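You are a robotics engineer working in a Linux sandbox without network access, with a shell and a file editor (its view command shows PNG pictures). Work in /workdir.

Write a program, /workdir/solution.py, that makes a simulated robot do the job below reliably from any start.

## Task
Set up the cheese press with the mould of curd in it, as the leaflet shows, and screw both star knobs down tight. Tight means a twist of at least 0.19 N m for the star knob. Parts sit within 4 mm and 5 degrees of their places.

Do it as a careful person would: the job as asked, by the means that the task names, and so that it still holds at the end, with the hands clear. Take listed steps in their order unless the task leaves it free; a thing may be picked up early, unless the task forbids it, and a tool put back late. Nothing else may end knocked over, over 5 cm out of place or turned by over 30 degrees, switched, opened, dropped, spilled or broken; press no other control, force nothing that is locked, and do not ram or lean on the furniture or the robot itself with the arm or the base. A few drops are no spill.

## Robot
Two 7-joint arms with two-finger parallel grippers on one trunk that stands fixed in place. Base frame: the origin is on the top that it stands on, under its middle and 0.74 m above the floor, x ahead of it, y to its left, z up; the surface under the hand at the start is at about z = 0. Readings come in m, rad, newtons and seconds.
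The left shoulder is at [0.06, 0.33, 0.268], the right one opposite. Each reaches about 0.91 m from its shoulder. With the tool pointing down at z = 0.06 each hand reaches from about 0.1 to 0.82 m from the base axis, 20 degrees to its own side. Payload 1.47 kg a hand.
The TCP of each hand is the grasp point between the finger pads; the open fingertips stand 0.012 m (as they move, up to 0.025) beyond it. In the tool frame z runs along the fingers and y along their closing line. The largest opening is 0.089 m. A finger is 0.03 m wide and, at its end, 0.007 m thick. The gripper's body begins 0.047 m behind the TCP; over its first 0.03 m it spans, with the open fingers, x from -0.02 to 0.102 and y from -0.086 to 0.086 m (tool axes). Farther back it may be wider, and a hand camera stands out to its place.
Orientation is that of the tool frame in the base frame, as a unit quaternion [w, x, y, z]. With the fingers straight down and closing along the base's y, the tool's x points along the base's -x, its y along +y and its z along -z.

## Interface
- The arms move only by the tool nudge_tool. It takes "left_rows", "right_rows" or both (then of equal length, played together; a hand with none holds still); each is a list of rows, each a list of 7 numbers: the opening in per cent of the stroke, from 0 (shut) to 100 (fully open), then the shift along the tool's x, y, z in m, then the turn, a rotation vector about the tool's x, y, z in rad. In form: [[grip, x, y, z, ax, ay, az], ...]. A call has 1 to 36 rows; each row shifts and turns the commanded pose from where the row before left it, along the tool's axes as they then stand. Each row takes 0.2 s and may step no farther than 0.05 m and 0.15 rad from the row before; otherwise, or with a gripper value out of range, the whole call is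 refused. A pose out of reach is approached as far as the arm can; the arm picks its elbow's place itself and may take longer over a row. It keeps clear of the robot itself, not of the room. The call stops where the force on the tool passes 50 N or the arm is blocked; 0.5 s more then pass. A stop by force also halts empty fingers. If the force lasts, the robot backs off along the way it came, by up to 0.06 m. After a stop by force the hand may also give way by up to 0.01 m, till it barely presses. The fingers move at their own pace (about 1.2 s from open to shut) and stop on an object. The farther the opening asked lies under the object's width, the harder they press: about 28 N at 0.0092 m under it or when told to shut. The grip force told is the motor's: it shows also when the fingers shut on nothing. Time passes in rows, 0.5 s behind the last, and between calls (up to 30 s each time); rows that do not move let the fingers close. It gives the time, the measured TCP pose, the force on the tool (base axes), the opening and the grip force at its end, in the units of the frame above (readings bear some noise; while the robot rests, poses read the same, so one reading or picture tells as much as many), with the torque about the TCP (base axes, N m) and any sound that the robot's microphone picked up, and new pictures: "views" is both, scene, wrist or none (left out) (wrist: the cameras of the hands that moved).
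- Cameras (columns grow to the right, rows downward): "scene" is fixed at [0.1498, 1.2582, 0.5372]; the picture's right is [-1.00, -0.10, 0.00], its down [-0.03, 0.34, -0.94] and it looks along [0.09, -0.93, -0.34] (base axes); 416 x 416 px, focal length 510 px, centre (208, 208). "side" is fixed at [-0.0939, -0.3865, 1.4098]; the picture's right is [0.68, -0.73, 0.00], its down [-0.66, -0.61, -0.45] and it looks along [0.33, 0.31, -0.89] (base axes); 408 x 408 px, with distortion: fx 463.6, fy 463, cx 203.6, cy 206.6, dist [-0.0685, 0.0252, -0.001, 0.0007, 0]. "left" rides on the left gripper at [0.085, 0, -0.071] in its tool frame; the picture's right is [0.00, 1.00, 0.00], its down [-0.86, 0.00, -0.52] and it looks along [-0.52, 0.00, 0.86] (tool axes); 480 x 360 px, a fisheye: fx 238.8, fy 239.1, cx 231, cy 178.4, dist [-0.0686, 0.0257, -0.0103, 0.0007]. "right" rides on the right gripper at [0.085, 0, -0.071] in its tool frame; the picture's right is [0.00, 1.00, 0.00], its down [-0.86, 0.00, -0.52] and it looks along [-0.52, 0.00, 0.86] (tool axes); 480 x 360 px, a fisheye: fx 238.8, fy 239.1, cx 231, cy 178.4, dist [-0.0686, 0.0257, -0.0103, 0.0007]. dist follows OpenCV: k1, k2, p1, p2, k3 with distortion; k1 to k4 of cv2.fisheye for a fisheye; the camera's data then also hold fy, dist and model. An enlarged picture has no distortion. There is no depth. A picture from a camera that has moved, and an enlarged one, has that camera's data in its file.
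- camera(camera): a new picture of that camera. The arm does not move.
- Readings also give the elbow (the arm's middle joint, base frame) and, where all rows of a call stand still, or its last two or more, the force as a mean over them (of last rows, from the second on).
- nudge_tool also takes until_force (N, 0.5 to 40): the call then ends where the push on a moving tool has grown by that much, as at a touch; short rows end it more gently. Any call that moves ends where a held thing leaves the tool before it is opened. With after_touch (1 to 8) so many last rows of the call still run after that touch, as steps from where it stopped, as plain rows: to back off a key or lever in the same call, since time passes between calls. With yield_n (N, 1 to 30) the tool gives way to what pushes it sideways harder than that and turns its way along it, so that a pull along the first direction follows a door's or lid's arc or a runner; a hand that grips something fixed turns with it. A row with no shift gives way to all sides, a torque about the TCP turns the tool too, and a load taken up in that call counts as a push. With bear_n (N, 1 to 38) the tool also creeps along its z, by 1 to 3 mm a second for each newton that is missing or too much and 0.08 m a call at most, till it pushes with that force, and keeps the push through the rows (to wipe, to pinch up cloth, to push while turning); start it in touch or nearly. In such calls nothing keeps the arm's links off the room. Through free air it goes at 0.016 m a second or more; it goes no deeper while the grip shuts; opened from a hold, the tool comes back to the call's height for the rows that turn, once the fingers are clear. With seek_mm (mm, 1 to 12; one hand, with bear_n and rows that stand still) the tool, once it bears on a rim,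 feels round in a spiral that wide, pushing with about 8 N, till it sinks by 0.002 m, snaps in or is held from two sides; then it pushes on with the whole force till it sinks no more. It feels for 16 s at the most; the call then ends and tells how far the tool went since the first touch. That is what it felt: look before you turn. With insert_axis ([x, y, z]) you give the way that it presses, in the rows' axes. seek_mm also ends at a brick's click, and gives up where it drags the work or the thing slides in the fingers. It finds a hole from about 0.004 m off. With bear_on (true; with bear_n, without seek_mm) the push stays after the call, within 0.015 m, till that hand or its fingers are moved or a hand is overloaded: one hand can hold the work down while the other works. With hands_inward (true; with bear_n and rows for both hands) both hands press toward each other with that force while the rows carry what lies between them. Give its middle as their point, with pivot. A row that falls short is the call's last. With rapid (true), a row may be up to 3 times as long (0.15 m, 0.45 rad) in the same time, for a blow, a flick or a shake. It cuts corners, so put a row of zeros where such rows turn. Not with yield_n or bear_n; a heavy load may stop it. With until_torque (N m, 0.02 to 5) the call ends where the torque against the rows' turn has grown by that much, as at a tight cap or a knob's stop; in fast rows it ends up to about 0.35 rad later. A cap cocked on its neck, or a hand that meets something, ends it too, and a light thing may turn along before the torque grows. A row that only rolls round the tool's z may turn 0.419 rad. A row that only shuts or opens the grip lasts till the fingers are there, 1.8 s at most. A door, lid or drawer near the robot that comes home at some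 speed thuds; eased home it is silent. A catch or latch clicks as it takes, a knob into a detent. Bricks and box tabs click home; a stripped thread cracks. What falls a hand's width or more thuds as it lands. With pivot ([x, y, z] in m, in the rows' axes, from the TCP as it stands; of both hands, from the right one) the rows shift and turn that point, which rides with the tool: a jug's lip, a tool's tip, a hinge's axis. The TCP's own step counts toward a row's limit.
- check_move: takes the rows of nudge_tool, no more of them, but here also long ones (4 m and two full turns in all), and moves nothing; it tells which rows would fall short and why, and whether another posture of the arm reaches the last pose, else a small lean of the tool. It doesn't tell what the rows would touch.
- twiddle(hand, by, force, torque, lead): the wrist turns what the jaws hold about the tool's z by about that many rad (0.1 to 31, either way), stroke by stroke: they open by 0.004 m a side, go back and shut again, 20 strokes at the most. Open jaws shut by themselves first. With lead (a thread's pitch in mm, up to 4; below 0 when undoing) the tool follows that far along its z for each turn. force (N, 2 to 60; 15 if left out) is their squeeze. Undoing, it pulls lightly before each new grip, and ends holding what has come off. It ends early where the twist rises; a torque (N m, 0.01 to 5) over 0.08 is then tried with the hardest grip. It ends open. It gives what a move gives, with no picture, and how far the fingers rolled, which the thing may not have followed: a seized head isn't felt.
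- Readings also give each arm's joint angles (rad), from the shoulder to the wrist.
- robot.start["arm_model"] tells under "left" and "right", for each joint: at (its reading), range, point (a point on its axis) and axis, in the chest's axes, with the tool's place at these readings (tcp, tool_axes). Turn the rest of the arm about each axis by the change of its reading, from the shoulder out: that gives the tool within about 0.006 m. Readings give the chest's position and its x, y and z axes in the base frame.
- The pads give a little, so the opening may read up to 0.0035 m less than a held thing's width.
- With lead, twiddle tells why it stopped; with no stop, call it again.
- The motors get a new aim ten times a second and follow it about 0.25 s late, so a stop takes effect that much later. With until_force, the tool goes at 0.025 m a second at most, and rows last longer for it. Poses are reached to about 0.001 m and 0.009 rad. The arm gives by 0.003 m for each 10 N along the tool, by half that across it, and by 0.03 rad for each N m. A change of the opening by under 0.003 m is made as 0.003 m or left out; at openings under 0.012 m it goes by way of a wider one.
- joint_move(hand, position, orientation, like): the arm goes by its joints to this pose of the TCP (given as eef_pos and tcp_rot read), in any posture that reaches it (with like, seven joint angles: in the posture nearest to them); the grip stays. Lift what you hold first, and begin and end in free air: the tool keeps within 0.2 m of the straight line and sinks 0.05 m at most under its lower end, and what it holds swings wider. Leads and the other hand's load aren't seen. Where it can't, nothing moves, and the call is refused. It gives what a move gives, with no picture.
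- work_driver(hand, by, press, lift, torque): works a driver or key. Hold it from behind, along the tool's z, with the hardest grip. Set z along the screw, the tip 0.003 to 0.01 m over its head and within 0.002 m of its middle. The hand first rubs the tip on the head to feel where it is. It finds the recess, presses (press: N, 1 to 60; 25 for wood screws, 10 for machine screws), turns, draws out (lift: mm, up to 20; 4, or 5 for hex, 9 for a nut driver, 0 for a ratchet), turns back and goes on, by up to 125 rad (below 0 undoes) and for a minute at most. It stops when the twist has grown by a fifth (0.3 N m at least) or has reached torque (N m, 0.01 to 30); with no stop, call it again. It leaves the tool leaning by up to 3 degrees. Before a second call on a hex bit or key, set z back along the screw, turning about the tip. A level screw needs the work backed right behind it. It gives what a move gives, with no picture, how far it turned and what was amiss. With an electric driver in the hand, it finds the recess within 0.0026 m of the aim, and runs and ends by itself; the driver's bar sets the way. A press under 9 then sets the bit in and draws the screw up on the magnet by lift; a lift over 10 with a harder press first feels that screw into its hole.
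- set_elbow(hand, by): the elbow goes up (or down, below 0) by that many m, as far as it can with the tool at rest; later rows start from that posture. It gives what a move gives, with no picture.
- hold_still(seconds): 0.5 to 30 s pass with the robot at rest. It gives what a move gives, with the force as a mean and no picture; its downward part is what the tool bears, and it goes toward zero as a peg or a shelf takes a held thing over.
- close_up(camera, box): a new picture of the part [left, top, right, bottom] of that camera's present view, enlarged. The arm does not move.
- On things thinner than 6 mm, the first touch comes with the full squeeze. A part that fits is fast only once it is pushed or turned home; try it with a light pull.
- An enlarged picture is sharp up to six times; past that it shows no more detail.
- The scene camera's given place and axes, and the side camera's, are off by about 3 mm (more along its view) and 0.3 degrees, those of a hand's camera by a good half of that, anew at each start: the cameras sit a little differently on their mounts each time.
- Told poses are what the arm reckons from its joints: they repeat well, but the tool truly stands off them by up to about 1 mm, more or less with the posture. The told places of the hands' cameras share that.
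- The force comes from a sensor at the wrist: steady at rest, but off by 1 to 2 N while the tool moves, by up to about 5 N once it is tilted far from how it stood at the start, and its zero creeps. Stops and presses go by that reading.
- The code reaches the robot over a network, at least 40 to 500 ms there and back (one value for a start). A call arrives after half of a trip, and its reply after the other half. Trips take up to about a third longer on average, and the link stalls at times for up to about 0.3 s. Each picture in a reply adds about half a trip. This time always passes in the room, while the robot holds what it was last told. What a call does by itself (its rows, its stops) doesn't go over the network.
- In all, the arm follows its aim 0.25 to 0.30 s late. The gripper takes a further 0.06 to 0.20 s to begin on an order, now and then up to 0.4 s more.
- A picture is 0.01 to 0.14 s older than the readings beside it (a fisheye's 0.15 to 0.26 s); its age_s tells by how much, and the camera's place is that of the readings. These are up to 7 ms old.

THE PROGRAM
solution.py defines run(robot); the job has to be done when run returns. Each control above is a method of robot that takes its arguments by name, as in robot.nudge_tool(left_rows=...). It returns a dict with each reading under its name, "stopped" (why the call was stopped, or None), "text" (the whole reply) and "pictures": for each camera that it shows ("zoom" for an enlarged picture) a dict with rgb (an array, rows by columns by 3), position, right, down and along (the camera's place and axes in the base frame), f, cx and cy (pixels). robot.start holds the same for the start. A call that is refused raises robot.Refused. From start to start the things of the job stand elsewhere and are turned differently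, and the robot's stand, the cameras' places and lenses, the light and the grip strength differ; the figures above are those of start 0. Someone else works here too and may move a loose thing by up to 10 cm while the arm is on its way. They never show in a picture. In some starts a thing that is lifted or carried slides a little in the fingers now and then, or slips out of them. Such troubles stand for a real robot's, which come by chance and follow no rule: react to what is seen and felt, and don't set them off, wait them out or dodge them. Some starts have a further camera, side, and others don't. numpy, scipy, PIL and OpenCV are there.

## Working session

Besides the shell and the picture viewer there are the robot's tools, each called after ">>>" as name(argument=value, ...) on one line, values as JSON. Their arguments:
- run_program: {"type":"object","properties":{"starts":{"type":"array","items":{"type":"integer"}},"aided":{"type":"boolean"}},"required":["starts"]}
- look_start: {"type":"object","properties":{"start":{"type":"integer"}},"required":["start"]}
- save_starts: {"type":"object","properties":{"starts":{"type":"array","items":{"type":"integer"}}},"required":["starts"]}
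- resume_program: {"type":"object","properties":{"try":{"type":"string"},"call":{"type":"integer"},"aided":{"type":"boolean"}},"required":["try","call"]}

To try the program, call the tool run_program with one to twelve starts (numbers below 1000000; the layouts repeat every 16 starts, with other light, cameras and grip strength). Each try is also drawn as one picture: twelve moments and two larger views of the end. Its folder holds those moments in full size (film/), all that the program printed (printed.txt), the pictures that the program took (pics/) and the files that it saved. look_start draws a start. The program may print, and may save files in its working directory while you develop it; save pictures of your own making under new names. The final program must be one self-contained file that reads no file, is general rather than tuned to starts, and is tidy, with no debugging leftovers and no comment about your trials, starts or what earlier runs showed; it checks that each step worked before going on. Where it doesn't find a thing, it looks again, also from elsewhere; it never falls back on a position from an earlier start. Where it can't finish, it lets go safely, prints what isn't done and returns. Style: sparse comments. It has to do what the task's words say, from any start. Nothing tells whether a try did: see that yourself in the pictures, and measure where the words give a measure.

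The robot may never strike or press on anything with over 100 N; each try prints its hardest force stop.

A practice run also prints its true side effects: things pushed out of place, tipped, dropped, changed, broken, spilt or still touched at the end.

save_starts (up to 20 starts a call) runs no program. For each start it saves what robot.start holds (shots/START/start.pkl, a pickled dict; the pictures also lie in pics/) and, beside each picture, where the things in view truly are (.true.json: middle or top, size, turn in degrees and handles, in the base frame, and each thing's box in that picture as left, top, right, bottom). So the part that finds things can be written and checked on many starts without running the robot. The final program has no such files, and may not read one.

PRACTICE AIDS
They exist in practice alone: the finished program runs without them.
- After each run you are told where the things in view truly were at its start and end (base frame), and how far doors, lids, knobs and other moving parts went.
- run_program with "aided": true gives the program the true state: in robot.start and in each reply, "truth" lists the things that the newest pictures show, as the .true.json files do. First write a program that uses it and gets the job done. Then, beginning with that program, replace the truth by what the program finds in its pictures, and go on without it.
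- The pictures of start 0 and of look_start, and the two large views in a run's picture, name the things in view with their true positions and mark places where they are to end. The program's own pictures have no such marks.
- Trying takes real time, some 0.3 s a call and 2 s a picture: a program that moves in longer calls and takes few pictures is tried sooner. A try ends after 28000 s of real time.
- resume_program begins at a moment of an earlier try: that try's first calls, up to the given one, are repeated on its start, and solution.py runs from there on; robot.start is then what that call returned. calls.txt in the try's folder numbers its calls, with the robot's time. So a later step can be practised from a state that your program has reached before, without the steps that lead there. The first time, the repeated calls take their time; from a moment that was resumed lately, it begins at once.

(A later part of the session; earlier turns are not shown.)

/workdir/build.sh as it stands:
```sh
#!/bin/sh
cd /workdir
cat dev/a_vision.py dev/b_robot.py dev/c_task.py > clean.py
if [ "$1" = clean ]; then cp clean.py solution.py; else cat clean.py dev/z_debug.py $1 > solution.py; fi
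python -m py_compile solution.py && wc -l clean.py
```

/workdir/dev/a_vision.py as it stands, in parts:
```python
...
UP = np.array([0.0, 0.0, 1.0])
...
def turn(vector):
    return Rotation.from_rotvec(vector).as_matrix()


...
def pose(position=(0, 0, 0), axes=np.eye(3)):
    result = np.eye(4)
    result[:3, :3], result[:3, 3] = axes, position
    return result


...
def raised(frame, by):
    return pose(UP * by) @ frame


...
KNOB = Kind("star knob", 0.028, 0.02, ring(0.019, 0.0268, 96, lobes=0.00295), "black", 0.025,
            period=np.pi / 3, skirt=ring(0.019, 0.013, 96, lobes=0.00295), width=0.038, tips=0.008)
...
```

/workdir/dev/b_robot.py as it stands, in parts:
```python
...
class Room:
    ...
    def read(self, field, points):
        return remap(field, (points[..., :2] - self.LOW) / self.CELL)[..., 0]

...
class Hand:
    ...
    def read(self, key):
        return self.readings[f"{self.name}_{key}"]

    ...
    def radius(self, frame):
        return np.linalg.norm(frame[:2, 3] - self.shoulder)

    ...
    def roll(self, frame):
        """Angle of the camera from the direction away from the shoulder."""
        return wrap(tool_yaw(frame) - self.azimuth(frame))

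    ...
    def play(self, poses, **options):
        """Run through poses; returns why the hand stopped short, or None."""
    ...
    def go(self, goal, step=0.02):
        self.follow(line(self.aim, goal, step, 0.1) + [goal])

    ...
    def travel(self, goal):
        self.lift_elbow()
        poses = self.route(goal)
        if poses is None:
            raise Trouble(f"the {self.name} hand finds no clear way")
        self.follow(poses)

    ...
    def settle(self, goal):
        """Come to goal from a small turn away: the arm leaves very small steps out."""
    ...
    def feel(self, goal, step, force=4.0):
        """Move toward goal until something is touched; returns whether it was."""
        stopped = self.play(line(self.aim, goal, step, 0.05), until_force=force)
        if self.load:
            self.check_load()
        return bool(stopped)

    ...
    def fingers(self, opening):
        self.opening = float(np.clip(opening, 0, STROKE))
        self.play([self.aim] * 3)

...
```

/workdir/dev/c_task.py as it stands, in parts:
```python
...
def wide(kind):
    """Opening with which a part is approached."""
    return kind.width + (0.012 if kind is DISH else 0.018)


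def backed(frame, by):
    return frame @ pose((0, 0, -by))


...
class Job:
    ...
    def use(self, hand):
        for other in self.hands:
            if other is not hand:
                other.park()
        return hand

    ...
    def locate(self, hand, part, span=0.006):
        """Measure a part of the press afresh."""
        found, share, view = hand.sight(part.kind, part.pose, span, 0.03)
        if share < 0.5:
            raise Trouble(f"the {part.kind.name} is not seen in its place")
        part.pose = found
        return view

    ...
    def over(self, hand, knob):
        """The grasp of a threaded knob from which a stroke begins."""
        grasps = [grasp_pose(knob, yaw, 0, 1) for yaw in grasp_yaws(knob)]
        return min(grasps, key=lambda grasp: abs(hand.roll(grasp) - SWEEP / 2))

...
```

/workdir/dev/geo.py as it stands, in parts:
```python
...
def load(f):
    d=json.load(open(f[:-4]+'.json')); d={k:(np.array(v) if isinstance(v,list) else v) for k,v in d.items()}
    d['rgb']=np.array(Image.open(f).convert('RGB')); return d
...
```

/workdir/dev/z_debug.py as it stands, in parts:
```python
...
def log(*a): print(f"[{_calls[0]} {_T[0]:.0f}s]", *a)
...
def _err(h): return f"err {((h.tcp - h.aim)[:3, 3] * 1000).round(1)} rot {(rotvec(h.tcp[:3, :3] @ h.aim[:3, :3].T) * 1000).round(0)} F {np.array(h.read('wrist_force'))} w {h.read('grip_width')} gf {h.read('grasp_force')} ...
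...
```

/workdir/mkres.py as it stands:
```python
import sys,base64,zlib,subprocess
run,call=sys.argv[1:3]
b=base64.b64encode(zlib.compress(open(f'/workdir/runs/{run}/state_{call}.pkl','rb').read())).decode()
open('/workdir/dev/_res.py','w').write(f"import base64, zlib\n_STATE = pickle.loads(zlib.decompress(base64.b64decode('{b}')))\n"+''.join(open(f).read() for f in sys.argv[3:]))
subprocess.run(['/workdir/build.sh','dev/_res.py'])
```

```bash
cd /workdir && cat > dev/x5.py <<'EOF'
def _run(self):
    for n, seat in enumerate(self.knobs[::-1]):
        knob = seat.part
        hand = min(self.hands, key=lambda h: h.radius(knob.pose))
        self.use(hand).opening = wide(KNOB)
        hand.travel(raised(self.over(hand, knob), 0.06))
        hand.settle(raised(self.over(hand, knob), 0.025))
        hand.feel(self.over(hand, knob), 0.004)
        log("zero", hand.read("torque"), hand.call("hold_still", seconds=0.5) and hand.read("torque"))
        if n == 1:
            hand.fingers(KNOB.width - 0.012)
            hand.call("twiddle", hand=hand.name, by=1.0, force=28, torque=0.27, lead=1.5)
            hand.aim = hand.tcp
            log("after twiddle", hand.roll(hand.tcp), hand.read("torque"))
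        hand.fingers(KNOB.width - 0.012)
        r0 = hand.roll(hand.tcp)
        for k in range(45 if n == 0 else 12):
            hand.play([hand.aim @ pose(axes=turn(UP * 0.03))])
            log("step", k, "turned", round(r0 - hand.roll(hand.tcp), 3), "T", hand.read("torque"), _err(hand))
            if abs(hand.read("torque")[2]) > 1.3: break
        hand.fingers(wide(KNOB))
        log("zero", hand.read("torque"))
        hand.go(backed(hand.aim, 0.07), 0.008)
        self.locate(hand, knob)
Job.run = _run
EOF
python mkres.py 024_start3 502 dev/x5.py; grep -n "_calls\[0\] = st" dev/z_debug.py; sed -n 500,506p runs/024_start3/calls.txt
```

```text
1147 clean.py
64:    K = {k.name: k for k in [*STOCK, POST]}; _calls[0] = st["call"] + 3
500 962.7 s nudge_tool
501 965.5 s nudge_tool
502 965.8 s close_up
503 966.2 s check_move
504 970.7 s nudge_tool
505 972.3 s nudge_tool
506 973.7 s nudge_tool
```

>>> resume_program(try="runs/024_start3", call=502)

```text
start 3: the program ran to its end; ended at 1000 s after 25 calls; force stops 0; side effects: none; picture: runs/025_start3/film.png
truly, at the start (base frame, m): press base middle [0.407, -0.117, 0.111], turned 172.0 degrees; whey dish middle [0.4, 0.185, 0.012], turned 132.0 degrees; curd mould middle [0.387, -0.448, 0.037], turned -104.0 degrees; follower disc middle [0.147, 0.103, 0.019], turned -4.0 degrees; pusher block middle [0.19, -0.429, 0.032], turned 33.0 degrees; press bar middle [0.228, -0.1, 0.009], turned -90.0 degrees; press spring middle [0.294, 0.323, 0.018], turned 47.0 degrees; thrust washer middle [0.244, -0.344, 0.005], turned -33.0 degrees; press spring middle [0.271, 0.112, 0.018], turned -84.0 degrees; thrust washer middle [0.558, -0.265, 0.005], turned 0.0 degrees; star knob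 middle [0.171, -0.177, 0.014], turned 5.0 degrees; star knob middle [0.285, -0.27, 0.014], turned 149.0 degrees; leaflet middle [0.633, 0.225, 0.133], turned -83.0 degrees
truly, at the end (base frame, m): press base middle [0.407, -0.117, 0.111], turned 172.0 degrees; whey dish middle [0.407, -0.117, 0.042], turned 173.0 degrees; curd mould middle [0.408, -0.116, 0.071], turned -80.0 degrees; follower disc middle [0.408, -0.117, 0.103], turned 21.0 degrees; pusher block middle [0.408, -0.117, 0.129], turned 111.0 degrees; press bar middle [0.407, -0.117, 0.159], turned 172.0 degrees; press spring middle [0.32, -0.105, 0.186], turned -7.0 degrees; thrust washer middle [0.32, -0.104, 0.208], turned 21.0 degrees; press spring middle [0.494, -0.13, 0.186], turned -123.0 degrees; thrust washer middle [0.494, -0.13, 0.208], turned 22.0 degrees; star knob middle [0.32, -0.104, 0.228], turned 87.0 degrees; star knob middle [0.494, -0.13, 0.228], turned -89.0 degrees
[527 1000s] TROUBLE the right hand stopped: it fell short
<run_path>.Trouble: the right hand stopped: it fell short
```

```bash
cd /workdir; cut -c1-330 runs/025_start3/log.txt
```

```text
[510 977s] settle err [-0.1  0.1  0. ] rot [ 1. -1.  2.] F [-0.3 -0.3  0.2] w 0.056 gf 0.0
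[511 980s] feel False foot [ 320.3  -103.7   248.2   162.17    0.  ] err [-0.   0.   0.1] rot [-0. -0.  1.] F [-0.5 -0.4  0.2] w 0.056 gf 0.0
[512 981s] zero [0.07, -0.06, -0.01] [0.05, -0.07, -0.01]
[513 983s] fingers 0.026 err [-0.2 -1.1  0.2] rot [1. 8. 1.] F [-1.9 -3.3  1.5] w 0.0372 gf 28.0
[514 984s] step 0 turned 0.018 T [0.09, -0.08, 0.22] err [-0.2 -1.1  0.2] rot [ 2. 10. 13.] F [-2.  -3.9  1.1] w 0.0372 gf 27.4
[515 985s] step 1 turned 0.05 T [0.08, -0.11, 0.25] err [-0.2 -1.2  0.2] rot [ 1.  8. 11.] F [-1.7 -4.   1.1] w 0.0372 gf 27.9
[516 986s] step 2 turned 0.083 T [0.18, 0.11, 0.24] err [-0.2 -1.1  0.2] rot [2. 8. 8.] F [-2.  -3.9  1.6] w 0.0372 gf 27.8
[517 987s] step 3 turned 0.11 T [0.11, -0.07, 0.29] err [-0.2 -1.2  0.2] rot [ 2.  8. 12.] F [-2.  -3.9  1.1] w 0.0372 gf 27.3
[518 988s] step 4 turned 0.138 T [0.04, -0.14, 0.32] err [-0.2 -1.2  0.2] rot [ 2.  8. 13.] F [-1.9 -4.   1.5] w 0.0372 gf 27.7
[519 989s] step 5 turned 0.169 T [0.18, 0.13, 0.33] err [-0.2 -1.2  0.2] rot [ 2. 10. 12.] F [-1.1 -4.2  1.3] w 0.0372 gf 27.7
[520 990s] step 6 turned 0.2 T [0.16, 0.12, 0.34] err [-0.2 -1.2  0.2] rot [ 3. 10. 11.] F [-1.  -4.1  1. ] w 0.0372 gf 27.7
[521 991s] step 7 turned 0.225 T [0.1, -0.09, 0.34] err [-0.2 -1.2  0.2] rot [ 3. 10. 16.] F [-1.3 -4.2  0.7] w 0.0372 gf 27.9
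[522 992s] step 8 turned 0.256 T [0.11, -0.05, 0.33] err [-0.2 -1.2  0.1] rot [ 2.  8. 15.] F [-1.2 -4.1  1. ] w 0.0372 gf 28.0
[523 993s] step 9 turned 0.279 T [0.11, -0.09, 0.77] err [-0.2 -1.2  0.1] rot [ 2.  8. 22.] F [-0.6 -4.4  1.1] w 0.0372 gf 28.3
[524 994s] step 10 turned 0.294 T [0.03, -0.07, 1.11] err [-0.3 -1.1  0.1] rot [ 1.  8. 38.] F [-0.4 -4.5  1.2] w 0.0375 gf 28.1
[525 995s] step 11 turned 0.318 T [0.05, -0.06, 1.33] err [0. 0. 0.] rot [0. 0. 0.] F [-0.5 -4.8  1.2] w 0.0381 gf 28.0
[526 997s] fingers 0.056 err [ 0.   0.  -0.1] rot [0. 0. 2.] F [-0.3 -0.2 -0.1] w 0.056 gf 0.0
[526 997s] zero [0.04, -0.03, 0.0]
[527 1000s] TROUBLE the right hand stopped: it fell short
Traceback (most recent call last):
  File "solution.py", line 1230, in run
    try: job.run()
         ~~~~~~~^^
  File "solution.py", line 1264, in _run
    hand.go(backed(hand.aim, 0.07), 0.008)
    ~~~~~~~^^^^^^^^^^^^^^^^^^^^^^^^^^^^^^^
  File "solution.py", line 589, in go
    self.follow(line(self.aim, goal, step, 0.1) + [goal])
    ~~~~~~~~~~~^^^^^^^^^^^^^^^^^^^^^^^^^^^^^^^^^^^^^^^^^^
  File "solution.py", line 585, in follow
    raise Trouble(f"the {self.name} hand stopped: {stopped}")
<run_path>.Trouble: the right hand stopped: it fell short
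[527 1000s] end
```

```bash
cd /workdir && grep -h -B1 -A2 "check:" runs/024_start3/log.txt runs/015_start1/log.txt runs/014_start0/log.txt | cut -c1-330 | head -60; python - <<'EOF'
import pickle,json,glob
d=pickle.load(open('/workdir/shots/0/start.pkl','rb'))
print(d.keys())
print(json.dumps(d['arm_model']['left'],default=lambda o:o.tolist())[:1800])
EOF
```

```text
[437 828s] unwind right [-0.867 -0.963 -0.227  2.423 -0.19   1.669 -1.288]
[438 828s] check: left hand would fall short: row 25, 26, 27, 28, 29, 30 (row 25: the arm would meet the other arm; short by 0.025 m and 0.0 rad; no clear posture reaches the last pose from here; it does with the tool turned by [-0.209, -0.14, 0.0] rad about the base axes)
[439 828s] check: left hand would fall short: row 27, 28, 29, 30 (row 27: the arm would meet the other arm; short by 0.047 m and 0.0 rad; no clear posture reaches the last pose from here; it does with the tool turned by [-0.489, -0.175, 0.0] rad about the base axes)
[440 828s] check: left hand would fall short: row 27, 28, 29, 30 (row 27: the arm would meet the robot's body; short by 0.039 m and 0.0 rad; another posture of the arm reaches the last pose)
[441 828s] check: left hand would fall short: row 27, 28, 29, 30 (row 27: the arm would meet the other arm; short by 0.05 m and 0.0 rad; another posture of the arm reaches the last pose)
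[442 828s] check: left hand would fall short: row 24, 25, 26, 27, 28, 29, 30 (row 24: the arm would meet the other arm; short by 0.014 m and 0.052 rad; no clear posture reaches the last pose from here; it does with the tool turned by [-0.262, 0.052, 0.035] rad about the base ax
[446 836s] match 121 star knob 0.77 [ 170.24 -177.65    0.      4.7     0.  ] d [-0.46 -0.52  0.  ]
[447 839s] settle err [0.2 0.1 0.3] rot [ 1. -2.  1.] F [-0.5 -0.4  0.1] w 0.056 gf 0.1
--
[187 251s] === FITTED curd mould [379.16  17.21  33.7   67.68   0.  ] rel base [-0.3915  0.4633 33.7032]
[188 251s] check: right hand would fall short: row 18, 19, 20, 21, 22, 23 (row 18: the arm would meet the other arm; short by 0.007 m and 0.0 rad; no clear posture reaches the last pose from here; it does with the tool turned by [0.07, 0.244, 0.0] rad about the base axes)
[189 251s] check: right hand would fall short: row 18, 22, 23, 24, 25 (row 18: the arm is stretched; short by 0.033 m and 0.017 rad; no clear posture reaches the last pose from here; it does with the tool turned by [0.07, 0.244, 0.0] rad about the base axes)
[190 251s] check: right hand would fall short: row 17, 18, 19 (row 17: the arm is stretched; short by 0.008 m and 0.0 rad; no clear posture reaches the last pose from here; it does with the tool turned by [0.07, 0.244, 0.0] rad about the base axes)
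[191 251s] check: right hand would fall short: row 17, 18, 19, 20 (row 17: the arm is stretched; short by 0.023 m and 0.0 rad; no clear posture reaches the last pose from here; it does with the tool turned by [0.07, 0.244, 0.0] rad about the base axes)
[192 251s] check: right hand would fall short: row 15, 16, 17, 18, 19, 20, 21, 22, 23, 25, 26, 27, 28, 29, 30 (row 15: the arm is stretched; short by 0.011 m and 0.0 rad; no clear posture reaches the last pose from here; it does with the tool turned by [0.07, 0.244, 0.0] rad ab
[193 251s] check: right hand would fall short: row 20, 21, 22, 23, 24, 25, 26, 27, 28, 29, 30 (row 20: the arm would meet the other arm; short by 0.034 m and 0.122 rad; no clear posture reaches the last pose from here; it does with the tool turned by [0.07, 0.244, 0.0] rad abou
[194 251s] check: right hand would fall short: row 20, 21, 22, 23, 24, 25, 26, 27, 28, 29, 30 (row 20: the arm would meet the other arm; short by 0.014 m and 0.052 rad; no clear posture reaches the last pose from here; it does with the tool turned by [0.07, 0.244, 0.0] rad abou
[195 251s] check: right hand would fall short: row 24, 25, 26, 27, 28, 29, 30 (row 24: the arm is stretched; short by 0.03 m and 0.105 rad; no clear posture reaches the last pose from here; it does with the tool turned by [0.07, 0.244, 0.0] rad about the base axes)
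[196 251s] check: right hand would fall short: row 23, 24, 25, 26, 27, 28, 29, 30 (row 23: the arm is stretched; short by 0.015 m and 0.052 rad; no clear posture reaches the last pose from here; it does with the tool turned by [0.07, 0.244, 0.0] rad about the base axes)
[197 251s] check: right hand would fall short: row 22, 23, 24, 25, 26, 27, 28, 29, 30 (row 22: the arm is stretched; short by 0.003 m and 0.017 rad; no clear posture reaches the last pose from here; it does with the tool turned by [0.07, 0.244, 0.0] rad about the base axes)
[198 251s] check: right hand would fall short: row 20, 21, 22, 23, 24, 25, 26, 27, 28, 29, 30 (row 20: the arm would meet the other arm; short by 0.021 m and 0.07 rad; no clear posture reaches the last pose from here; it does with the tool turned by [0.07, 0.244, 0.0] rad about
[199 251s] check: right hand would fall short: row 18, 19, 20, 21, 22, 23 (row 18: the arm would meet the other arm; short by 0.016 m and 0.0 rad; no clear posture reaches the last pose from here; it does with the tool turned by [0.367, 0.367, 0.0] rad about the base axes)
[200 251s] check: right hand would fall short: row 18, 21, 22, 23, 24, 25 (row 18: the arm is stretched; short by 0.033 m and 0.017 rad; no clear posture reaches the last pose from here; it does with the tool turned by [0.367, 0.367, 0.0] rad about the base axes)
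[201 251s] check: right hand would fall short: row 18, 19 (row 18: the arm is stretched; short by 0.035 m and 0.017 rad; no clear posture reaches the last pose from here; it does with the tool turned by [0.367, 0.367, 0.0] rad about the base axes)
[202 251s] check: right hand would fall short: row 17, 18, 19, 20 (row 17: the arm is stretched; short by 0.021 m and 0.0 rad; no clear posture reaches the last pose from here; it does with the tool turned by [0.367, 0.367, 0.0] rad about the base axes)
[203 251s] check: right hand would fall short: row 15, 16, 17, 18, 19, 20, 21, 22, 23, 24, 25, 26, 27, 28, 29, 30 (row 15: the arm is stretched; short by 0.011 m and 0.0 rad; no clear posture reaches the last pose from here; it does with the tool turned by [0.367, 0.367, 0.0] r
[204 251s] check: right hand would fall short: row 20, 21, 22, 23, 24, 25, 26, 27, 28, 29, 30 (row 20: the arm would meet the other arm; short by 0.036 m and 0.105 rad; no clear posture reaches the last pose from here; it does with the tool turned by [0.367, 0.367, 0.0] rad abo
[205 251s] check: right hand would fall short: row 20, 21, 22, 23, 24, 25, 26, 27, 28, 29, 30 (row 20: the arm would meet the other arm; short by 0.015 m and 0.052 rad; no clear posture reaches the last pose from here; it does with the tool turned by [0.367, 0.367, 0.0] rad abo
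[206 251s] check: right hand would fall short: row 24, 25, 26, 27, 28, 29, 30 (row 24: the arm is stretched; short by 0.029 m and 0.087 rad; no clear posture reaches the last pose from here; it does with the tool turned by [0.367, 0.367, 0.0] rad about the base axes)
[207 251s] check: right hand would fall short: row 23, 24, 25, 26, 27, 28, 29, 30 (row 23: the arm is stretched; short by 0.015 m and 0.052 rad; no clear posture reaches the last pose from here; it does with the tool turned by [0.367, 0.367, 0.0] rad about the base axes)
[208 251s] check: right hand would fall short: row 23, 24, 25, 26, 27, 28, 29, 30 (row 23: the arm is stretched; short by 0.068 m and 0.209 rad; no clear posture reaches the last pose from here; it does with the tool turned by [0.367, 0.367, 0.0] rad about the base axes)
[209 251s] check: right hand would fall short: row 20, 21, 22, 23, 24, 25, 26, 27, 28, 29, 30 (row 20: the arm would meet the other arm; short by 0.019 m and 0.052 rad; no clear posture reaches the last pose from here; it does with the tool turned by [0.367, 0.367, 0.0] rad abo
[210 251s] check: right hand would fall short: row 19, 20, 21, 22, 23 (row 19: the arm would meet the other arm; short by 0.009 m and 0.0 rad; no clear posture reaches the last pose from here; it does with the tool turned by [0.122, 0.227, 0.0] rad about the base axes)
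[211 251s] check: right hand would fall short: row 18 (row 18: the arm is stretched; short by 0.033 m and 0.035 rad; no clear posture reaches the last pose from here; it does with the tool turned by [0.122, 0.227, 0.0] rad about the base axes)
[212 251s] check: right hand would fall short: row 17, 18, 19 (row 17: the arm is stretched; short by 0.008 m and 0.0 rad; no clear posture reaches the last pose from here; it does with the tool turned by [0.122, 0.227, 0.0] rad about the base axes)
[213 251s] check: right hand would fall short: row 17, 18, 19, 20 (row 17: the arm is stretched; short by 0.022 m and 0.017 rad; no clear posture reaches the last pose from here; it does with the tool turned by [0.122, 0.227, 0.0] rad about the base axes)
[214 251s] check: right hand would fall short: row 15, 16, 17, 18, 19, 20, 21, 22, 23, 25, 26, 27, 28, 29, 30 (row 15: the arm is stretched; short by 0.01 m and 0.017 rad; no clear posture reaches the last pose from here; it does with the tool turned by [0.122, 0.227, 0.0] rad 
[215 251s] check: right hand would fall short: row 20, 21, 22, 23, 24, 25, 26, 27, 28, 29, 30 (row 20: the arm would meet the other arm; short by 0.034 m and 0.14 rad; no clear posture reaches the last pose from here; it does with the tool turned by [0.122, 0.227, 0.0] rad abou
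[216 251s] check: right hand would fall short: row 21, 22, 23, 24, 25, 26, 27, 28, 29, 30 (row 21: the arm would meet the other arm; short by 0.008 m and 0.035 rad; no clear posture reaches the last pose from here; it does with the tool turned by [0.122, 0.227, 0.0] rad about t
[217 251s] check: right hand would fall short: row 24, 25, 27, 28, 29, 30 (row 24: the arm is stretched; short by 0.03 m and 0.122 rad; no clear posture reaches the last pose from here; it does with the tool turned by [0.122, 0.227, 0.0] rad about the base axes)
[218 251s] check: right hand would fall short: row 23, 24, 25, 27, 28, 29, 30 (row 23: the arm is stretched; short by 0.015 m and 0.07 rad; no clear posture reaches the last pose from here; it does with the tool turned by [0.122, 0.227, 0.0] rad about the base axes)
[219 251s] check: right hand would fall short: row 22, 23, 24, 25, 27, 28, 29, 30 (row 22: the arm is stretched; short by 0.003 m and 0.017 rad; no clear posture reaches the last pose from here; it does with the tool turned by [0.122, 0.227, 0.0] rad about the base axes)
[220 251s] check: right hand would fall short: row 20, 21, 22, 23, 24, 25, 26, 27, 28, 29, 30 (row 20: the arm would meet the other arm; short by 0.019 m and 0.087 rad; no clear posture reaches the last pose from here; it does with the tool turned by [0.122, 0.227, 0.0] rad abo
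[221 251s] check: right hand would fall short: row 18, 19, 20, 21, 22, 23 (row 18: the arm would meet the other arm; short by 0.016 m and 0.0 rad; no clear posture reaches the last pose from here; it does with the tool turned by [0.122, 0.227, 0.0] rad about the base axes)
[222 251s] check: right hand would fall short: row 18, 20, 21, 22, 23, 24, 25 (row 18: the arm is stretched; short by 0.033 m and 0.035 rad; no clear posture reaches the last pose from here; it does with the tool turned by [0.122, 0.227, 0.0] rad about the base axes)
[223 251s] check: right hand would fall short: row 17, 18, 19 (row 17: the arm is stretched; short by 0.009 m and 0.0 rad; no clear posture reaches the last pose from here; it does with the tool turned by [0.122, 0.227, 0.0] rad about the base axes)
[224 251s] check: right hand would fall short: row 17, 18, 19, 20 (row 17: the arm is stretched; short by 0.022 m and 0.017 rad; no clear posture reaches the last pose from here; it does with the tool turned by [0.122, 0.227, 0.0] rad about the base axes)
[225 251s] check: right hand would fall short: row 15, 16, 17, 18, 19, 20, 21, 22, 23, 24, 25, 26, 27, 28, 29, 30 (row 15: the arm is stretched; short by 0.011 m and 0.017 rad; no clear posture reaches the last pose from here; it does with the tool turned by [0.122, 0.227, 0.0]
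[226 251s] check: right hand would fall short: row 20, 21, 22, 23, 24, 25, 26, 27, 28, 29, 30 (row 20: the arm would meet the other arm; short by 0.034 m and 0.087 rad; no clear posture reaches the last pose from here; it does with the tool turned by [0.122, 0.227, 0.0] rad abo
[227 251s] check: right hand would fall short: row 20, 21, 22, 23, 24, 25, 26, 27, 28, 29, 30 (row 20: the arm would meet the other arm; short by 0.015 m and 0.035 rad; no clear posture reaches the last pose from here; it does with the tool turned by [0.122, 0.227, 0.0] rad abo
[228 251s] check: right hand would fall short: row 24, 25, 26, 27, 28, 29, 30 (row 24: the arm is stretched; short by 0.029 m and 0.07 rad; no clear posture reaches the last pose from here; it does with the tool turned by [0.122, 0.227, 0.0] rad about the base axes)
[229 251s] check: right hand would fall short: row 23, 24, 25, 26, 27, 28, 29, 30 (row 23: the arm is stretched; short by 0.012 m and 0.035 rad; no clear posture reaches the last pose from here; it does with the tool turned by [0.122, 0.227, 0.0] rad about the base axes)
[230 251s] check: right hand would fall short: row 23, 24, 25, 26, 27, 28, 29, 30 (row 23: the arm is stretched; short by 0.067 m and 0.157 rad; no clear posture reaches the last pose from here; it does with the tool turned by [0.122, 0.227, 0.0] rad about the base axes)
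[231 251s] check: right hand would fall short: row 20, 21, 22, 23, 24, 25, 26, 27, 28, 29, 30 (row 20: the arm would meet the other arm; short by 0.015 m and 0.035 rad; no clear posture reaches the last pose from here; it does with the tool turned by [0.122, 0.227, 0.0] rad abo
[232 251s] check: right hand would fall short: row 20, 21, 22, 23 (row 20: joint 4 at its end (1 is at the shoulder); short by 0.027 m and 0.0 rad; no clear posture reaches the last pose from here; it does with the tool turned by [0.367, 0.367, 0.0] rad about the base axes)
[233 251s] check: right hand would fall short: row 18, 22, 23, 24, 25 (row 18: the arm is stretched; short by 0.033 m and 0.052 rad; no clear posture reaches the last pose from here; it does with the tool turned by [0.367, 0.367, 0.0] rad about the base axes)
[234 251s] check: right hand would fall short: row 17, 18, 19 (row 17: the arm is stretched; short by 0.006 m and 0.0 rad; no clear posture reaches the last pose from here; it does with the tool turned by [0.367, 0.367, 0.0] rad about the base axes)
[235 251s] check: right hand would fall short: row 17, 18, 19, 20 (row 17: the arm is stretched; short by 0.019 m and 0.035 rad; no clear posture reaches the last pose from here; it does with the tool turned by [0.367, 0.367, 0.0] rad about the base axes)
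[236 251s] check: right hand would fall short: row 15, 16, 17, 18, 19, 20, 21, 22, 23, 26, 27, 28, 29, 30 (row 15: the arm is stretched; short by 0.01 m and 0.017 rad; no clear posture reaches the last pose from here; it does with the tool turned by [0.367, 0.367, 0.0] rad abou
[237 251s] check: right hand would fall short: row 21, 22, 23, 24, 25, 26, 27, 28, 29, 30 (row 21: the arm would meet the other arm; short by 0.01 m and 0.052 rad; no clear posture reaches the last pose from here; it does with the tool turned by [0.367, 0.367, 0.0] rad about th
dict_keys(['stopped', 'text', 't', 'left_eef_pos', 'left_tcp_rot', 'left_wrist_force', 'left_torque', 'left_grip_width', 'left_grasp_force', 'left_joint angles', 'left_elbow', 'right_eef_pos', 'right_tcp_rot', 'right_wrist_force', 'right_torque', 'right_grip_width', 'right_grasp_force', 'right_joint angles', 'right_elbow', 'chest position', 'chest axes', 'pictures', 'arm_model'])
{"at": [0.97669, -0.68591, -0.36949, 2.20383, -0.23038, 1.58982, -2.46022], "range": [[-3.05433, 3.05433], [-2.02458, 2.05949], [-3.05433, 3.05433], [-0.05236, 3.15905], [-3.05433, 3.05433], [-1.65806, 3.10669], [-3.05433, 3.05433]], "point": [[0.06, 0.33, 0.0], [0.06, 0.33, 0.0], [-0.0439, 0.4838, 0.2268], [-0.007, 0.463, 0.2578], [0.2691, 0.262, 0.3395], [0.2691, 0.262, 0.3395], [0.3281, 0.2141, 0.2425]], "axis": [[0.0, 0.0, -1.0], [0.8287, 0.5597, 0.0], [0.3545, -0.5249, -0.7738], [0.6163, 0.7535, -0.2287], [-0.7766, 0.6297, -0.0184], [0.6298, 0.7768, -0.0004], [0.0007, -0.0001, 1.0]], "slides": [false, false, false, false, false, false, false], "tcp": [0.328, 0.2141, 0.0927], "tool_axes": [[-1.0, 0.0, 0.0007], [0.0, 1.0, 0.0001], [-0.0007, 0.0001, -1.0]]}
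```

```bash
cd /workdir && sed -n 1,125p runs/024_start3/log.txt | cut -c1-200
```

```text
[3 7s] unwind left [ 0.674 -0.887 -0.087  2.29  -0.066  1.731  0.11 ]
[5 11s] unwind right [ 0.681 -0.881 -0.08   2.286 -0.066  1.735  0.103]
[9 21s] unwind left [-1.433 -0.932  0.075  2.429  0.058  1.641  1.484]
[13 24s] match 1 press bar 1.00 [227.77 -99.88   0.    89.86   0.  ] d [ 0.73 -1.05  0.  ]
[14 24s] match 2 thrust washer 1.00 [ 243.48 -343.85    0.      0.      0.  ] d [ 1.09 -3.09  0.  ]
[15 24s] match 3 press base 0.96 [ 406.35 -117.4     0.    171.61    0.  ] d [ 0.38 -0.36  0.  ]
[16 24s] match 4 star knob 0.85 [ 170.71 -177.13    0.      4.21    0.  ] d [ 1.5  -1.42  0.  ]
[16 24s] scan right [ 143.   -115.2   340.6    69.06    0.34] missing ['curd mould', 'whey dish', 'follower disc', 'pusher block', 'press spring', 'thrust washer', 'star knob']
[20 33s] match 5 follower disc 0.93 [147.2  103.17   0.     0.     0.  ] d [-0.36 -1.11  0.  ]
[21 33s] match 6 press spring 1.00 [271.38 111.71   0.     0.     0.  ] d [-0.66 -0.54  0.  ]
[22 33s] match 7 thrust washer 0.61 [ 557.3 -264.2    0.     0.     0. ] d [ 0.24 -0.98  0.  ]
[23 33s] match 8 star knob 0.86 [ 284.03 -269.54   -0.     28.91    0.  ] d [-11.26 -11.88   0.  ]
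[23 33s] scan right [381.1  -59.2  340.    40.24   0.11] missing ['curd mould', 'whey dish', 'pusher block', 'press spring', 'thrust washer']
[27 39s] match 9 thrust washer 1.00 [ 558.38 -265.62    0.      0.      0.  ] d [-0.6 -0.9  0. ]
[28 39s] match 10 whey dish 0.34 [ 368.39 -471.85    0.      0.      0.  ] d [4.51 0.07 0.  ]
[29 39s] match 11 curd mould 0.99 [ 386.72 -448.59    0.      0.      0.  ] d [-3.87 -0.12  0.  ]
[30 39s] match 12 pusher block 1.00 [ 190.01 -429.71    0.      0.      0.  ] d [-2.08 -1.95  0.  ]
[30 39s] scan right [ 457.8  -289.5   340.2     5.73    0.41] missing ['whey dish', 'press spring']
[33 45s] scan right [ 295.9  -377.7   339.4   -11.14    0.36] missing ['whey dish', 'press spring']
[36 54s] unwind right [-1.424 -0.929  0.072  2.428  0.054  1.641  1.489]
[40 62s] match 13 whey dish 0.93 [396.24 184.19   0.     0.     0.  ] d [-1.18  1.63  0.  ]
[41 62s] match 14 press spring 0.99 [291.1  321.12   0.     0.     0.  ] d [-1.44  1.75  0.  ]
[41 62s] scan left [143.9  115.7  342.3  -68.65   0.41] missing []
[44 67s] scan left [381.8   59.8  341.6  -39.88   0.11] missing []
[47 71s] scan left [457.7  290.9  339.6   -5.5    0.47] missing []
[50 74s] scan left [295.   377.1  339.1   11.71   0.26] missing []
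[53 82s] match 15 post 0.78 [ 320.1  -103.05    0.    171.61    0.  ] d [0.81 1.51 0.  ]
[56 85s] match 16 post 0.91 [ 318.35 -103.41    0.    171.61    0.  ] d [-1.75 -0.36  0.  ]
[59 90s] match 17 post 0.97 [ 318.57 -105.83    0.    171.61    0.  ] d [ 0.21 -2.42  0.  ]
[62 93s] match 18 post 0.94 [ 317.82 -104.75    0.    171.61    0.  ] d [-0.74  1.08  0.  ]
[65 96s] match 19 post 0.96 [ 317.97 -105.06    0.    171.61    0.  ] d [ 0.15 -0.31  0.  ]
[68 101s] match 20 post 0.84 [ 320.1  -106.53    0.    171.61    0.  ] d [ 2.13 -1.47  0.  ]
[71 104s] match 21 post 0.96 [ 321.06 -105.06    0.    171.61    0.  ] d [0.96 1.46 0.  ]
[71 104s] mount left [-1.5188  0.4621 -3.111 ] [-0.3213  0.4707 -1.3072]
[75 110s] match 22 whey dish 0.90 [400.48 184.98   0.    10.76   0.  ] d [4.24 0.79 0.  ]
[80 118s] settle err [ 0.3 -0.1 -0.1] rot [ 1. -1.  1.] F [-0.2 -0.2  0.3] w 0.0168 gf 0.0
[81 120s] feel False foot [355.   146.2   35.7  -49.18   0.11] err [-0.4  0.   0.1] rot [ 2. -1.  2.] F [-0.3  0.1  0.3] w 0.0168 gf 0.0
[82 122s] fingers 0 err [-0.5 -0.1  0.2] rot [1. 2. 2.] F [-0.2 -0.2  0.3] w 0.0048 gf 27.1
[84 127s] TOOK left whey dish lean 0 held [  0.4393 -59.5     35.7494] q [ 0.335 -0.243  0.225  2.63   0.08   0.752 -0.361]
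[87 131s] match 23 press base 0.93 [ 406.36 -117.      0.    171.69    0.  ] d [0.01 0.41 0.  ]
[88 131s] match 24 whey dish 0.81 [331.76 -45.89 249.74  51.38   0.57] d [ 0.02 -0.08  0.4 ]
[88 131s] match 25 whey dish 0.80 [331.79 -45.94 249.8   51.38   0.62] d [ 0.05 -0.04  0.34]
[88 131s] match 26 whey dish 0.81 [331.71 -45.77 249.57  51.38   0.42] d [-0.07 -0.18 -7.43]
[88 131s] match 27 whey dish 0.57 [334.   -46.54 224.36  51.45   4.37] d [2.33 0.23 1.77]
[88 131s] held [  0.456  -59.5817  36.1493] axis [-0.0042 -0.0079 -1.    ] err [0.2 0.2 0.2] rot [ 0.  0. -2.] F [-0.2  0.1 -1.4] w 0.0048 gf 26.5
[92 140s] settle err [ 0.1 -0.2  0.2] rot [-1.  2.  0.] F [-0.1 -0.1 -1.5] w 0.0048 gf 26.3
[93 143s] feel False foot [ 406.68 -116.96   30.34   51.49    0.14] err [ 0.3 -0.   1.2] rot [ 2. -2.  0.] F [-0.2  0.1  1.2] w 0.0048 gf 26.8
[94 145s] fingers 0.013 err [ 0.3 -0.   0.2] rot [ 2. -2.  0.] F [-0.4 -0.2  0.2] w 0.0129 gf 0.0
[96 148s] match 28 whey dish 0.88 [ 406.21 -116.95   30.     51.47    0.  ] d [-0.15  0.05  0.  ]
[96 148s] === FITTED whey dish [ 406.21 -116.95   30.     51.47    0.  ] rel base [ 0.1594 -0.027  30.    ]
[100 160s] unwind left [-1.436 -0.932  0.072  2.428  0.061  1.644  1.482]
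[103 166s] match 29 post 0.82 [ 319.23 -105.8     0.    171.61    0.  ] d [-1.83 -0.73  0.  ]
[106 170s] match 30 post 1.00 [ 319.26 -106.17    0.    171.61    0.  ] d [ 0.04 -0.38  0.  ]
[109 175s] match 31 post 1.00 [ 320.93 -104.73    0.    171.61    0.  ] d [1.67 1.44 0.  ]
[112 178s] match 32 post 0.88 [ 320.85 -105.11    0.    171.61    0.  ] d [-0.08 -0.38  0.  ]
[115 181s] match 33 post 0.94 [ 320.57 -105.09    0.    171.61    0.  ] d [-0.28  0.01  0.  ]
[118 186s] match 34 post 0.96 [ 319.31 -103.71    0.    171.61    0.  ] d [-1.26  1.38  0.  ]
[121 189s] match 35 post 0.90 [ 319.05 -103.54    0.    171.61    0.  ] d [-0.26  0.18  0.  ]
[121 189s] mount right [-0.8427  1.5401 -0.1894] [ 3.9694  0.1895 -0.2693]
[125 196s] match 36 curd mould 0.87 [ 386.43 -448.12    0.      0.      0.  ] d [-0.29  0.47  0.  ]
[127 200s] settle err [ 0.1  0.1 -0.1] rot [ 0.  0. -1.] F [-0.2  0.2  0. ] w 0.0232 gf 0.1
[128 202s] feel False foot [ 362.9  -488.8    78.7   -30.02    0.  ] err [0.1 0.3 0.1] rot [ 0.  0. -0.] F [0.  0.5 0.4] w 0.0232 gf 0.1
[129 204s] fingers 0 err [ 0.1  0.2 -0.1] rot [ 0.  0. -0.] F [ 0.2 -0.4  0.2] w 0.0048 gf 26.7
[131 208s] TOOK right curd mould lean 0 held [ -0.032 -47.3    78.5  ] q [-0.588 -0.307  0.105  2.623  0.044  0.826  0.005]
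[134 213s] match 37 whey dish 0.91 [ 406.88 -116.61   30.     51.47    0.  ] d [0.68 0.34 0.  ]
[135 213s] match 38 curd mould 0.77 [327.23 -58.06 249.54  21.66   0.39] d [-0.78  0.51  0.36]
[135 213s] match 39 curd mould 0.77 [327.12 -57.96 249.47  21.66   0.35] d [-0.91  0.43  0.43]
[135 213s] match 40 curd mould 0.78 [327.05 -57.74 249.34  21.66   0.23] d [-1.    0.18 -7.44]
[135 213s] held [ -0.8152 -46.7906  78.8619] axis [-0.0028 -0.0101 -0.9999] err [-0.7 -0.1 -0.2] rot [ 4. -4.  1.] F [-0.1  0.2 -4.2] w 0.0048 gf 26.4
[140 223s] settle err [ 0.1 -0.1  0. ] rot [-1.  1.  2.] F [-0.1  0.2 -3.9] w 0.0048 gf 26.7
[141 229s] feel True foot [ 407.03 -116.1    34.2    21.99    0.1 ] err [0.4 0.3 0.2] rot [ 2. -0.  5.] F [-0.5  0.3 -2.2] w 0.0048 gf 27.0
[142 231s] fingers 0.013 err [0.4 0.3 0.1] rot [-0. -0.  5.] F [-0.3  0.1  0.4] w 0.0129 gf 0.2
[144 234s] match 41 curd mould 0.92 [ 407.42 -116.53   34.     21.71    0.  ] d [0.54 0.08 0.  ]
[144 234s] === FITTED curd mould [ 407.42 -116.53   34.     21.71    0.  ] rel base [-0.9836 -0.6175 34.    ]
[147 242s] unwind right [-1.419 -0.934  0.065  2.431  0.052  1.639  1.492]
[151 250s] match 42 follower disc 0.95 [147.22 103.     0.     0.     0.  ] d [ 0.02 -0.17  0.  ]
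[153 254s] settle err [ 0.  -0.1  0.2] rot [ 1. -1.  2.] F [-0.3 -0.4  0.7] w 0.0361 gf 0.0
[154 256s] feel False foot [146.6  103.2   41.   -74.73   0.11] err [-0.6  0.2 -1. ] rot [ 2. -1.  5.] F [-0.6 -0.3  0.5] w 0.0361 gf 0.0
[155 258s] fingers 0.006 err [-0.6  0.1 -0.9] rot [ 2. -1. -5.] F [-0.2  0.   0.8] w 0.0176 gf 28.1
[157 262s] TOOK left follower disc lean 0 held [ 0.303  -0.     41.1005] q [ 0.644 -0.801  0.628  2.929  0.531  0.981 -0.518]
[160 266s] match 43 curd mould 1.00 [ 407.19 -116.45   34.     21.71    0.  ] d [-0.23  0.08  0.  ]
[161 266s] match 44 follower disc 0.22 [357.66 -49.04 249.84  21.85   0.39] d [ 0.97 -0.15  0.36]
[161 266s] match 45 follower disc 0.82 [357.04 -48.4  245.31  21.85   0.47] d [ 0.1  -0.05  4.88]
[161 266s] match 46 follower disc 0.82 [357.02 -48.38 245.28  21.85   0.46] d [ 0.06 -0.03 -3.09]
[161 266s] held [ 0.3991 -0.0458 45.9848] axis [-0.0088 -0.0016 -1.    ] err [0.2 0.2 0.1] rot [ 0.  0. -1.] F [-0.2 -0.5 -0.3] w 0.0171 gf 27.3
[163 272s] settle err [-0.2 -0.1  0. ] rot [-1. -2. -1.] F [-0.3 -0.4 -0.2] w 0.0171 gf 28.0
[164 279s] feel True foot [ 407.59 -117.15   83.71   21.91    0.2 ] err [ 0.3 -0.6  0.2] rot [-3. -2. -1.] F [-0.3 -0.4  1.2] w 0.0171 gf 28.1
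[165 281s] fingers 0.026 err [ 0.3 -0.6  0.2] rot [-1. -3. -1.] F [-0.1 -0.3  0.5] w 0.0263 gf 0.0
[167 284s] match 47 follower disc 0.72 [ 406.54 -115.24   84.     21.99    0.  ] d [-0.65  1.21  0.  ]
[167 284s] === FITTED follower disc [ 406.54 -115.24   84.     21.99    0.  ] rel base [ 0.0718 -1.7689 84.    ]
[170 293s] unwind left [-0.855 -0.962 -0.232  2.419 -0.194  1.674 -1.281]
[174 300s] match 48 pusher block 0.90 [ 190.01 -429.42    0.      0.      0.  ] d [-0.    0.29  0.  ]
[177 305s] settle err [-0.1 -0.1 -0. ] rot [-1.  0. -1.] F [-0.2  0.4  0.1] w 0.068 gf 0.1
[178 308s] feel False foot [ 193.2  -430.7    34.4   -30.13    9.99] err [-0.2  0.7 -0.9] rot [ 1. -0. -2.] F [-0.2  0.3  0.4] w 0.068 gf 0.1
[179 310s] fingers 0.038 err [-0.1  0.7 -0.8] rot [-1.  0. -2.] F [-0.2  0.4  0.8] w 0.0496 gf 28.1
[181 315s] TOOK right pusher block lean -10 held [ 2.532  -0.     34.5841] q [-0.552 -0.822 -0.077  2.995 -0.077  1.143 -0.035]
[185 318s] match 49 pusher block 0.76 [ 313.45 -455.04   85.18   10.16    0.08] d [-0.08  0.04 -0.06]
[185 318s] match 50 pusher block 0.75 [ 313.4  -455.02   85.16   10.16    0.07] d [-0.13  0.04 -0.03]
[185 318s] held [ 2.4514  0.0365 34.5216] axis [-0.1767  0.0012 -0.9843] err [-0.4 -0.1 -0.3] rot [-1.  1. -4.] F [-0.2  0.2 -0.4] w 0.0496 gf 28.0
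[190 327s] settle err [-0.2  0.1 -0.3] rot [ 1.  3. -0.] F [-0.4  0.3 -0.4] w 0.0496 gf 28.2
[191 330s] feel True foot [ 300.6  -450.59    0.08   10.37    0.18] err [ 0.6 -0.6  0.2] rot [-2. -3. -0.] F [-0.1  0.1  0.6] w 0.0496 gf 27.7
[192 332s] fingers 0.058 err [ 0.6 -0.6  0.2] rot [-2. -3. -0.] F [-0.2  0.2  0.5] w 0.0588 gf 0.1
[197 338s] match 51 pusher block 0.94 [ 300.63 -450.45    0.     10.37    0.  ] d [ 0.63 -0.45  0.  ]
[198 340s] settle err [ 0.1 -0.1 -0.2] rot [ 2. -1. -1.] F [-0.2  0.5  0.4] w 0.0675 gf 0.0
[199 343s] feel False foot [ 301.4  -450.7    36.9   -30.13    0.26] err [ 0.8 -0.3  1.3] rot [-3.  3. -2.] F [-0.1  0.4  0.2] w 0.0675 gf 0.0
[200 345s] fingers 0.038 err [ 0.6 -0.2  1.2] rot [-3.  3. -2.] F [0.  0.2 0.5] w 0.0493 gf 28.1
[202 350s] TOOK right pusher block lean 0 held [-0.5374 -0.     36.8008] q [-0.436 -0.555 -0.023  2.876 -0.024  0.822  0.087]
[205 354s] match 52 follower disc 0.86 [ 407.25 -117.42   84.     21.99    0.  ] d [ 0.71 -2.19  0.  ]
[206 354s] match 53 pusher block 0.66 [ 337.92 -165.38  249.12   76.98    0.32] d [-0.02 -0.07  0.18]
[206 354s] match 54 pusher block 0.68 [ 337.58 -165.64  248.92   76.98    0.23] d [-0.45 -0.07  0.38]
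[206 354s] match 55 pusher block 0.64 [ 337.01 -166.06  248.6    76.98    0.33] d [-1.15 -0.06 -7.31]
[206 354s] held [-0.5579 -0.0734 36.9797] axis [-0.0036  0.0044 -1.    ] err [ 0.   0.6 -0.5] rot [-1. -3. -4.] F [-0.2  0.1 -0.8] w 0.0493 gf 28.0
[208 360s] settle err [-0.  -0.  -0.1] rot [-1. -2.  0.] F [-0.1  0.  -0.6] w 0.0493 gf 27.5
[209 366s] feel False foot [ 407.63 -117.29   97.62   77.22    0.24] err [0.2 0.  0.6] rot [ 3. -3.  1.] F [0.  0.3 1.2] w 0.0493 gf 27.9
[210 368s] fingers 0.058 err [ 0.3  0.  -0.1] rot [-5.  0.  1.] F [-0.2  0.2  0.1] w 0.058 gf 0.1
[212 371s] match 56 pusher block 0.78 [ 408.01 -117.01   98.     77.19    0.  ] d [0.76 0.41 0.  ]
[212 371s] === FITTED pusher block [ 408.01 -117.01   98.     77.19    0.  ] rel base [-1.6369 -0.223  98.    ]
[216 376s] match 57 press bar 1.00 [227.53 -99.93   0.    89.88   0.  ] d [-0.24 -0.04  0.  ]
[217 379s] settle err [ 0.2 -0.1 -0.1] rot [-2.  2. -0.] F [-0.1  0.2  0.2] w 0.054 gf 0.1
[218 381s] feel False foot [227.7  -67.7   27.    89.84   0.23] err [ 0.1 -0.8 -0.3] rot [-3.  3. -1.] F [-0.3  0.   0. ] w 0.054 gf 0.1
[219 383s] fingers 0.024 err [ 0.1 -1.1 -0.4] rot [-3.  3. -1.] F [-0.3  0.6  0.1] w 0.0361 gf 28.0
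[221 388s] TOOK right press bar lean 0 held [-31.8491  -0.      26.9904] q [ 0.468 -0.429  0.559  2.737  0.316  0.803 -0.808]
[224 393s] match 58 post 0.93 [ 493.8  -129.99    0.    171.61    0.  ] d [0.4  0.25 0.  ]
[227 396s] match 59 post 0.97 [ 319.47 -104.82    0.    171.61    0.  ] d [ 0.42 -1.28  0.  ]
[228 396s] match 60 press bar 0.64 [ 220.87 -145.54  248.89   -7.71    1.06] d [0.73 0.23 1.39]
```

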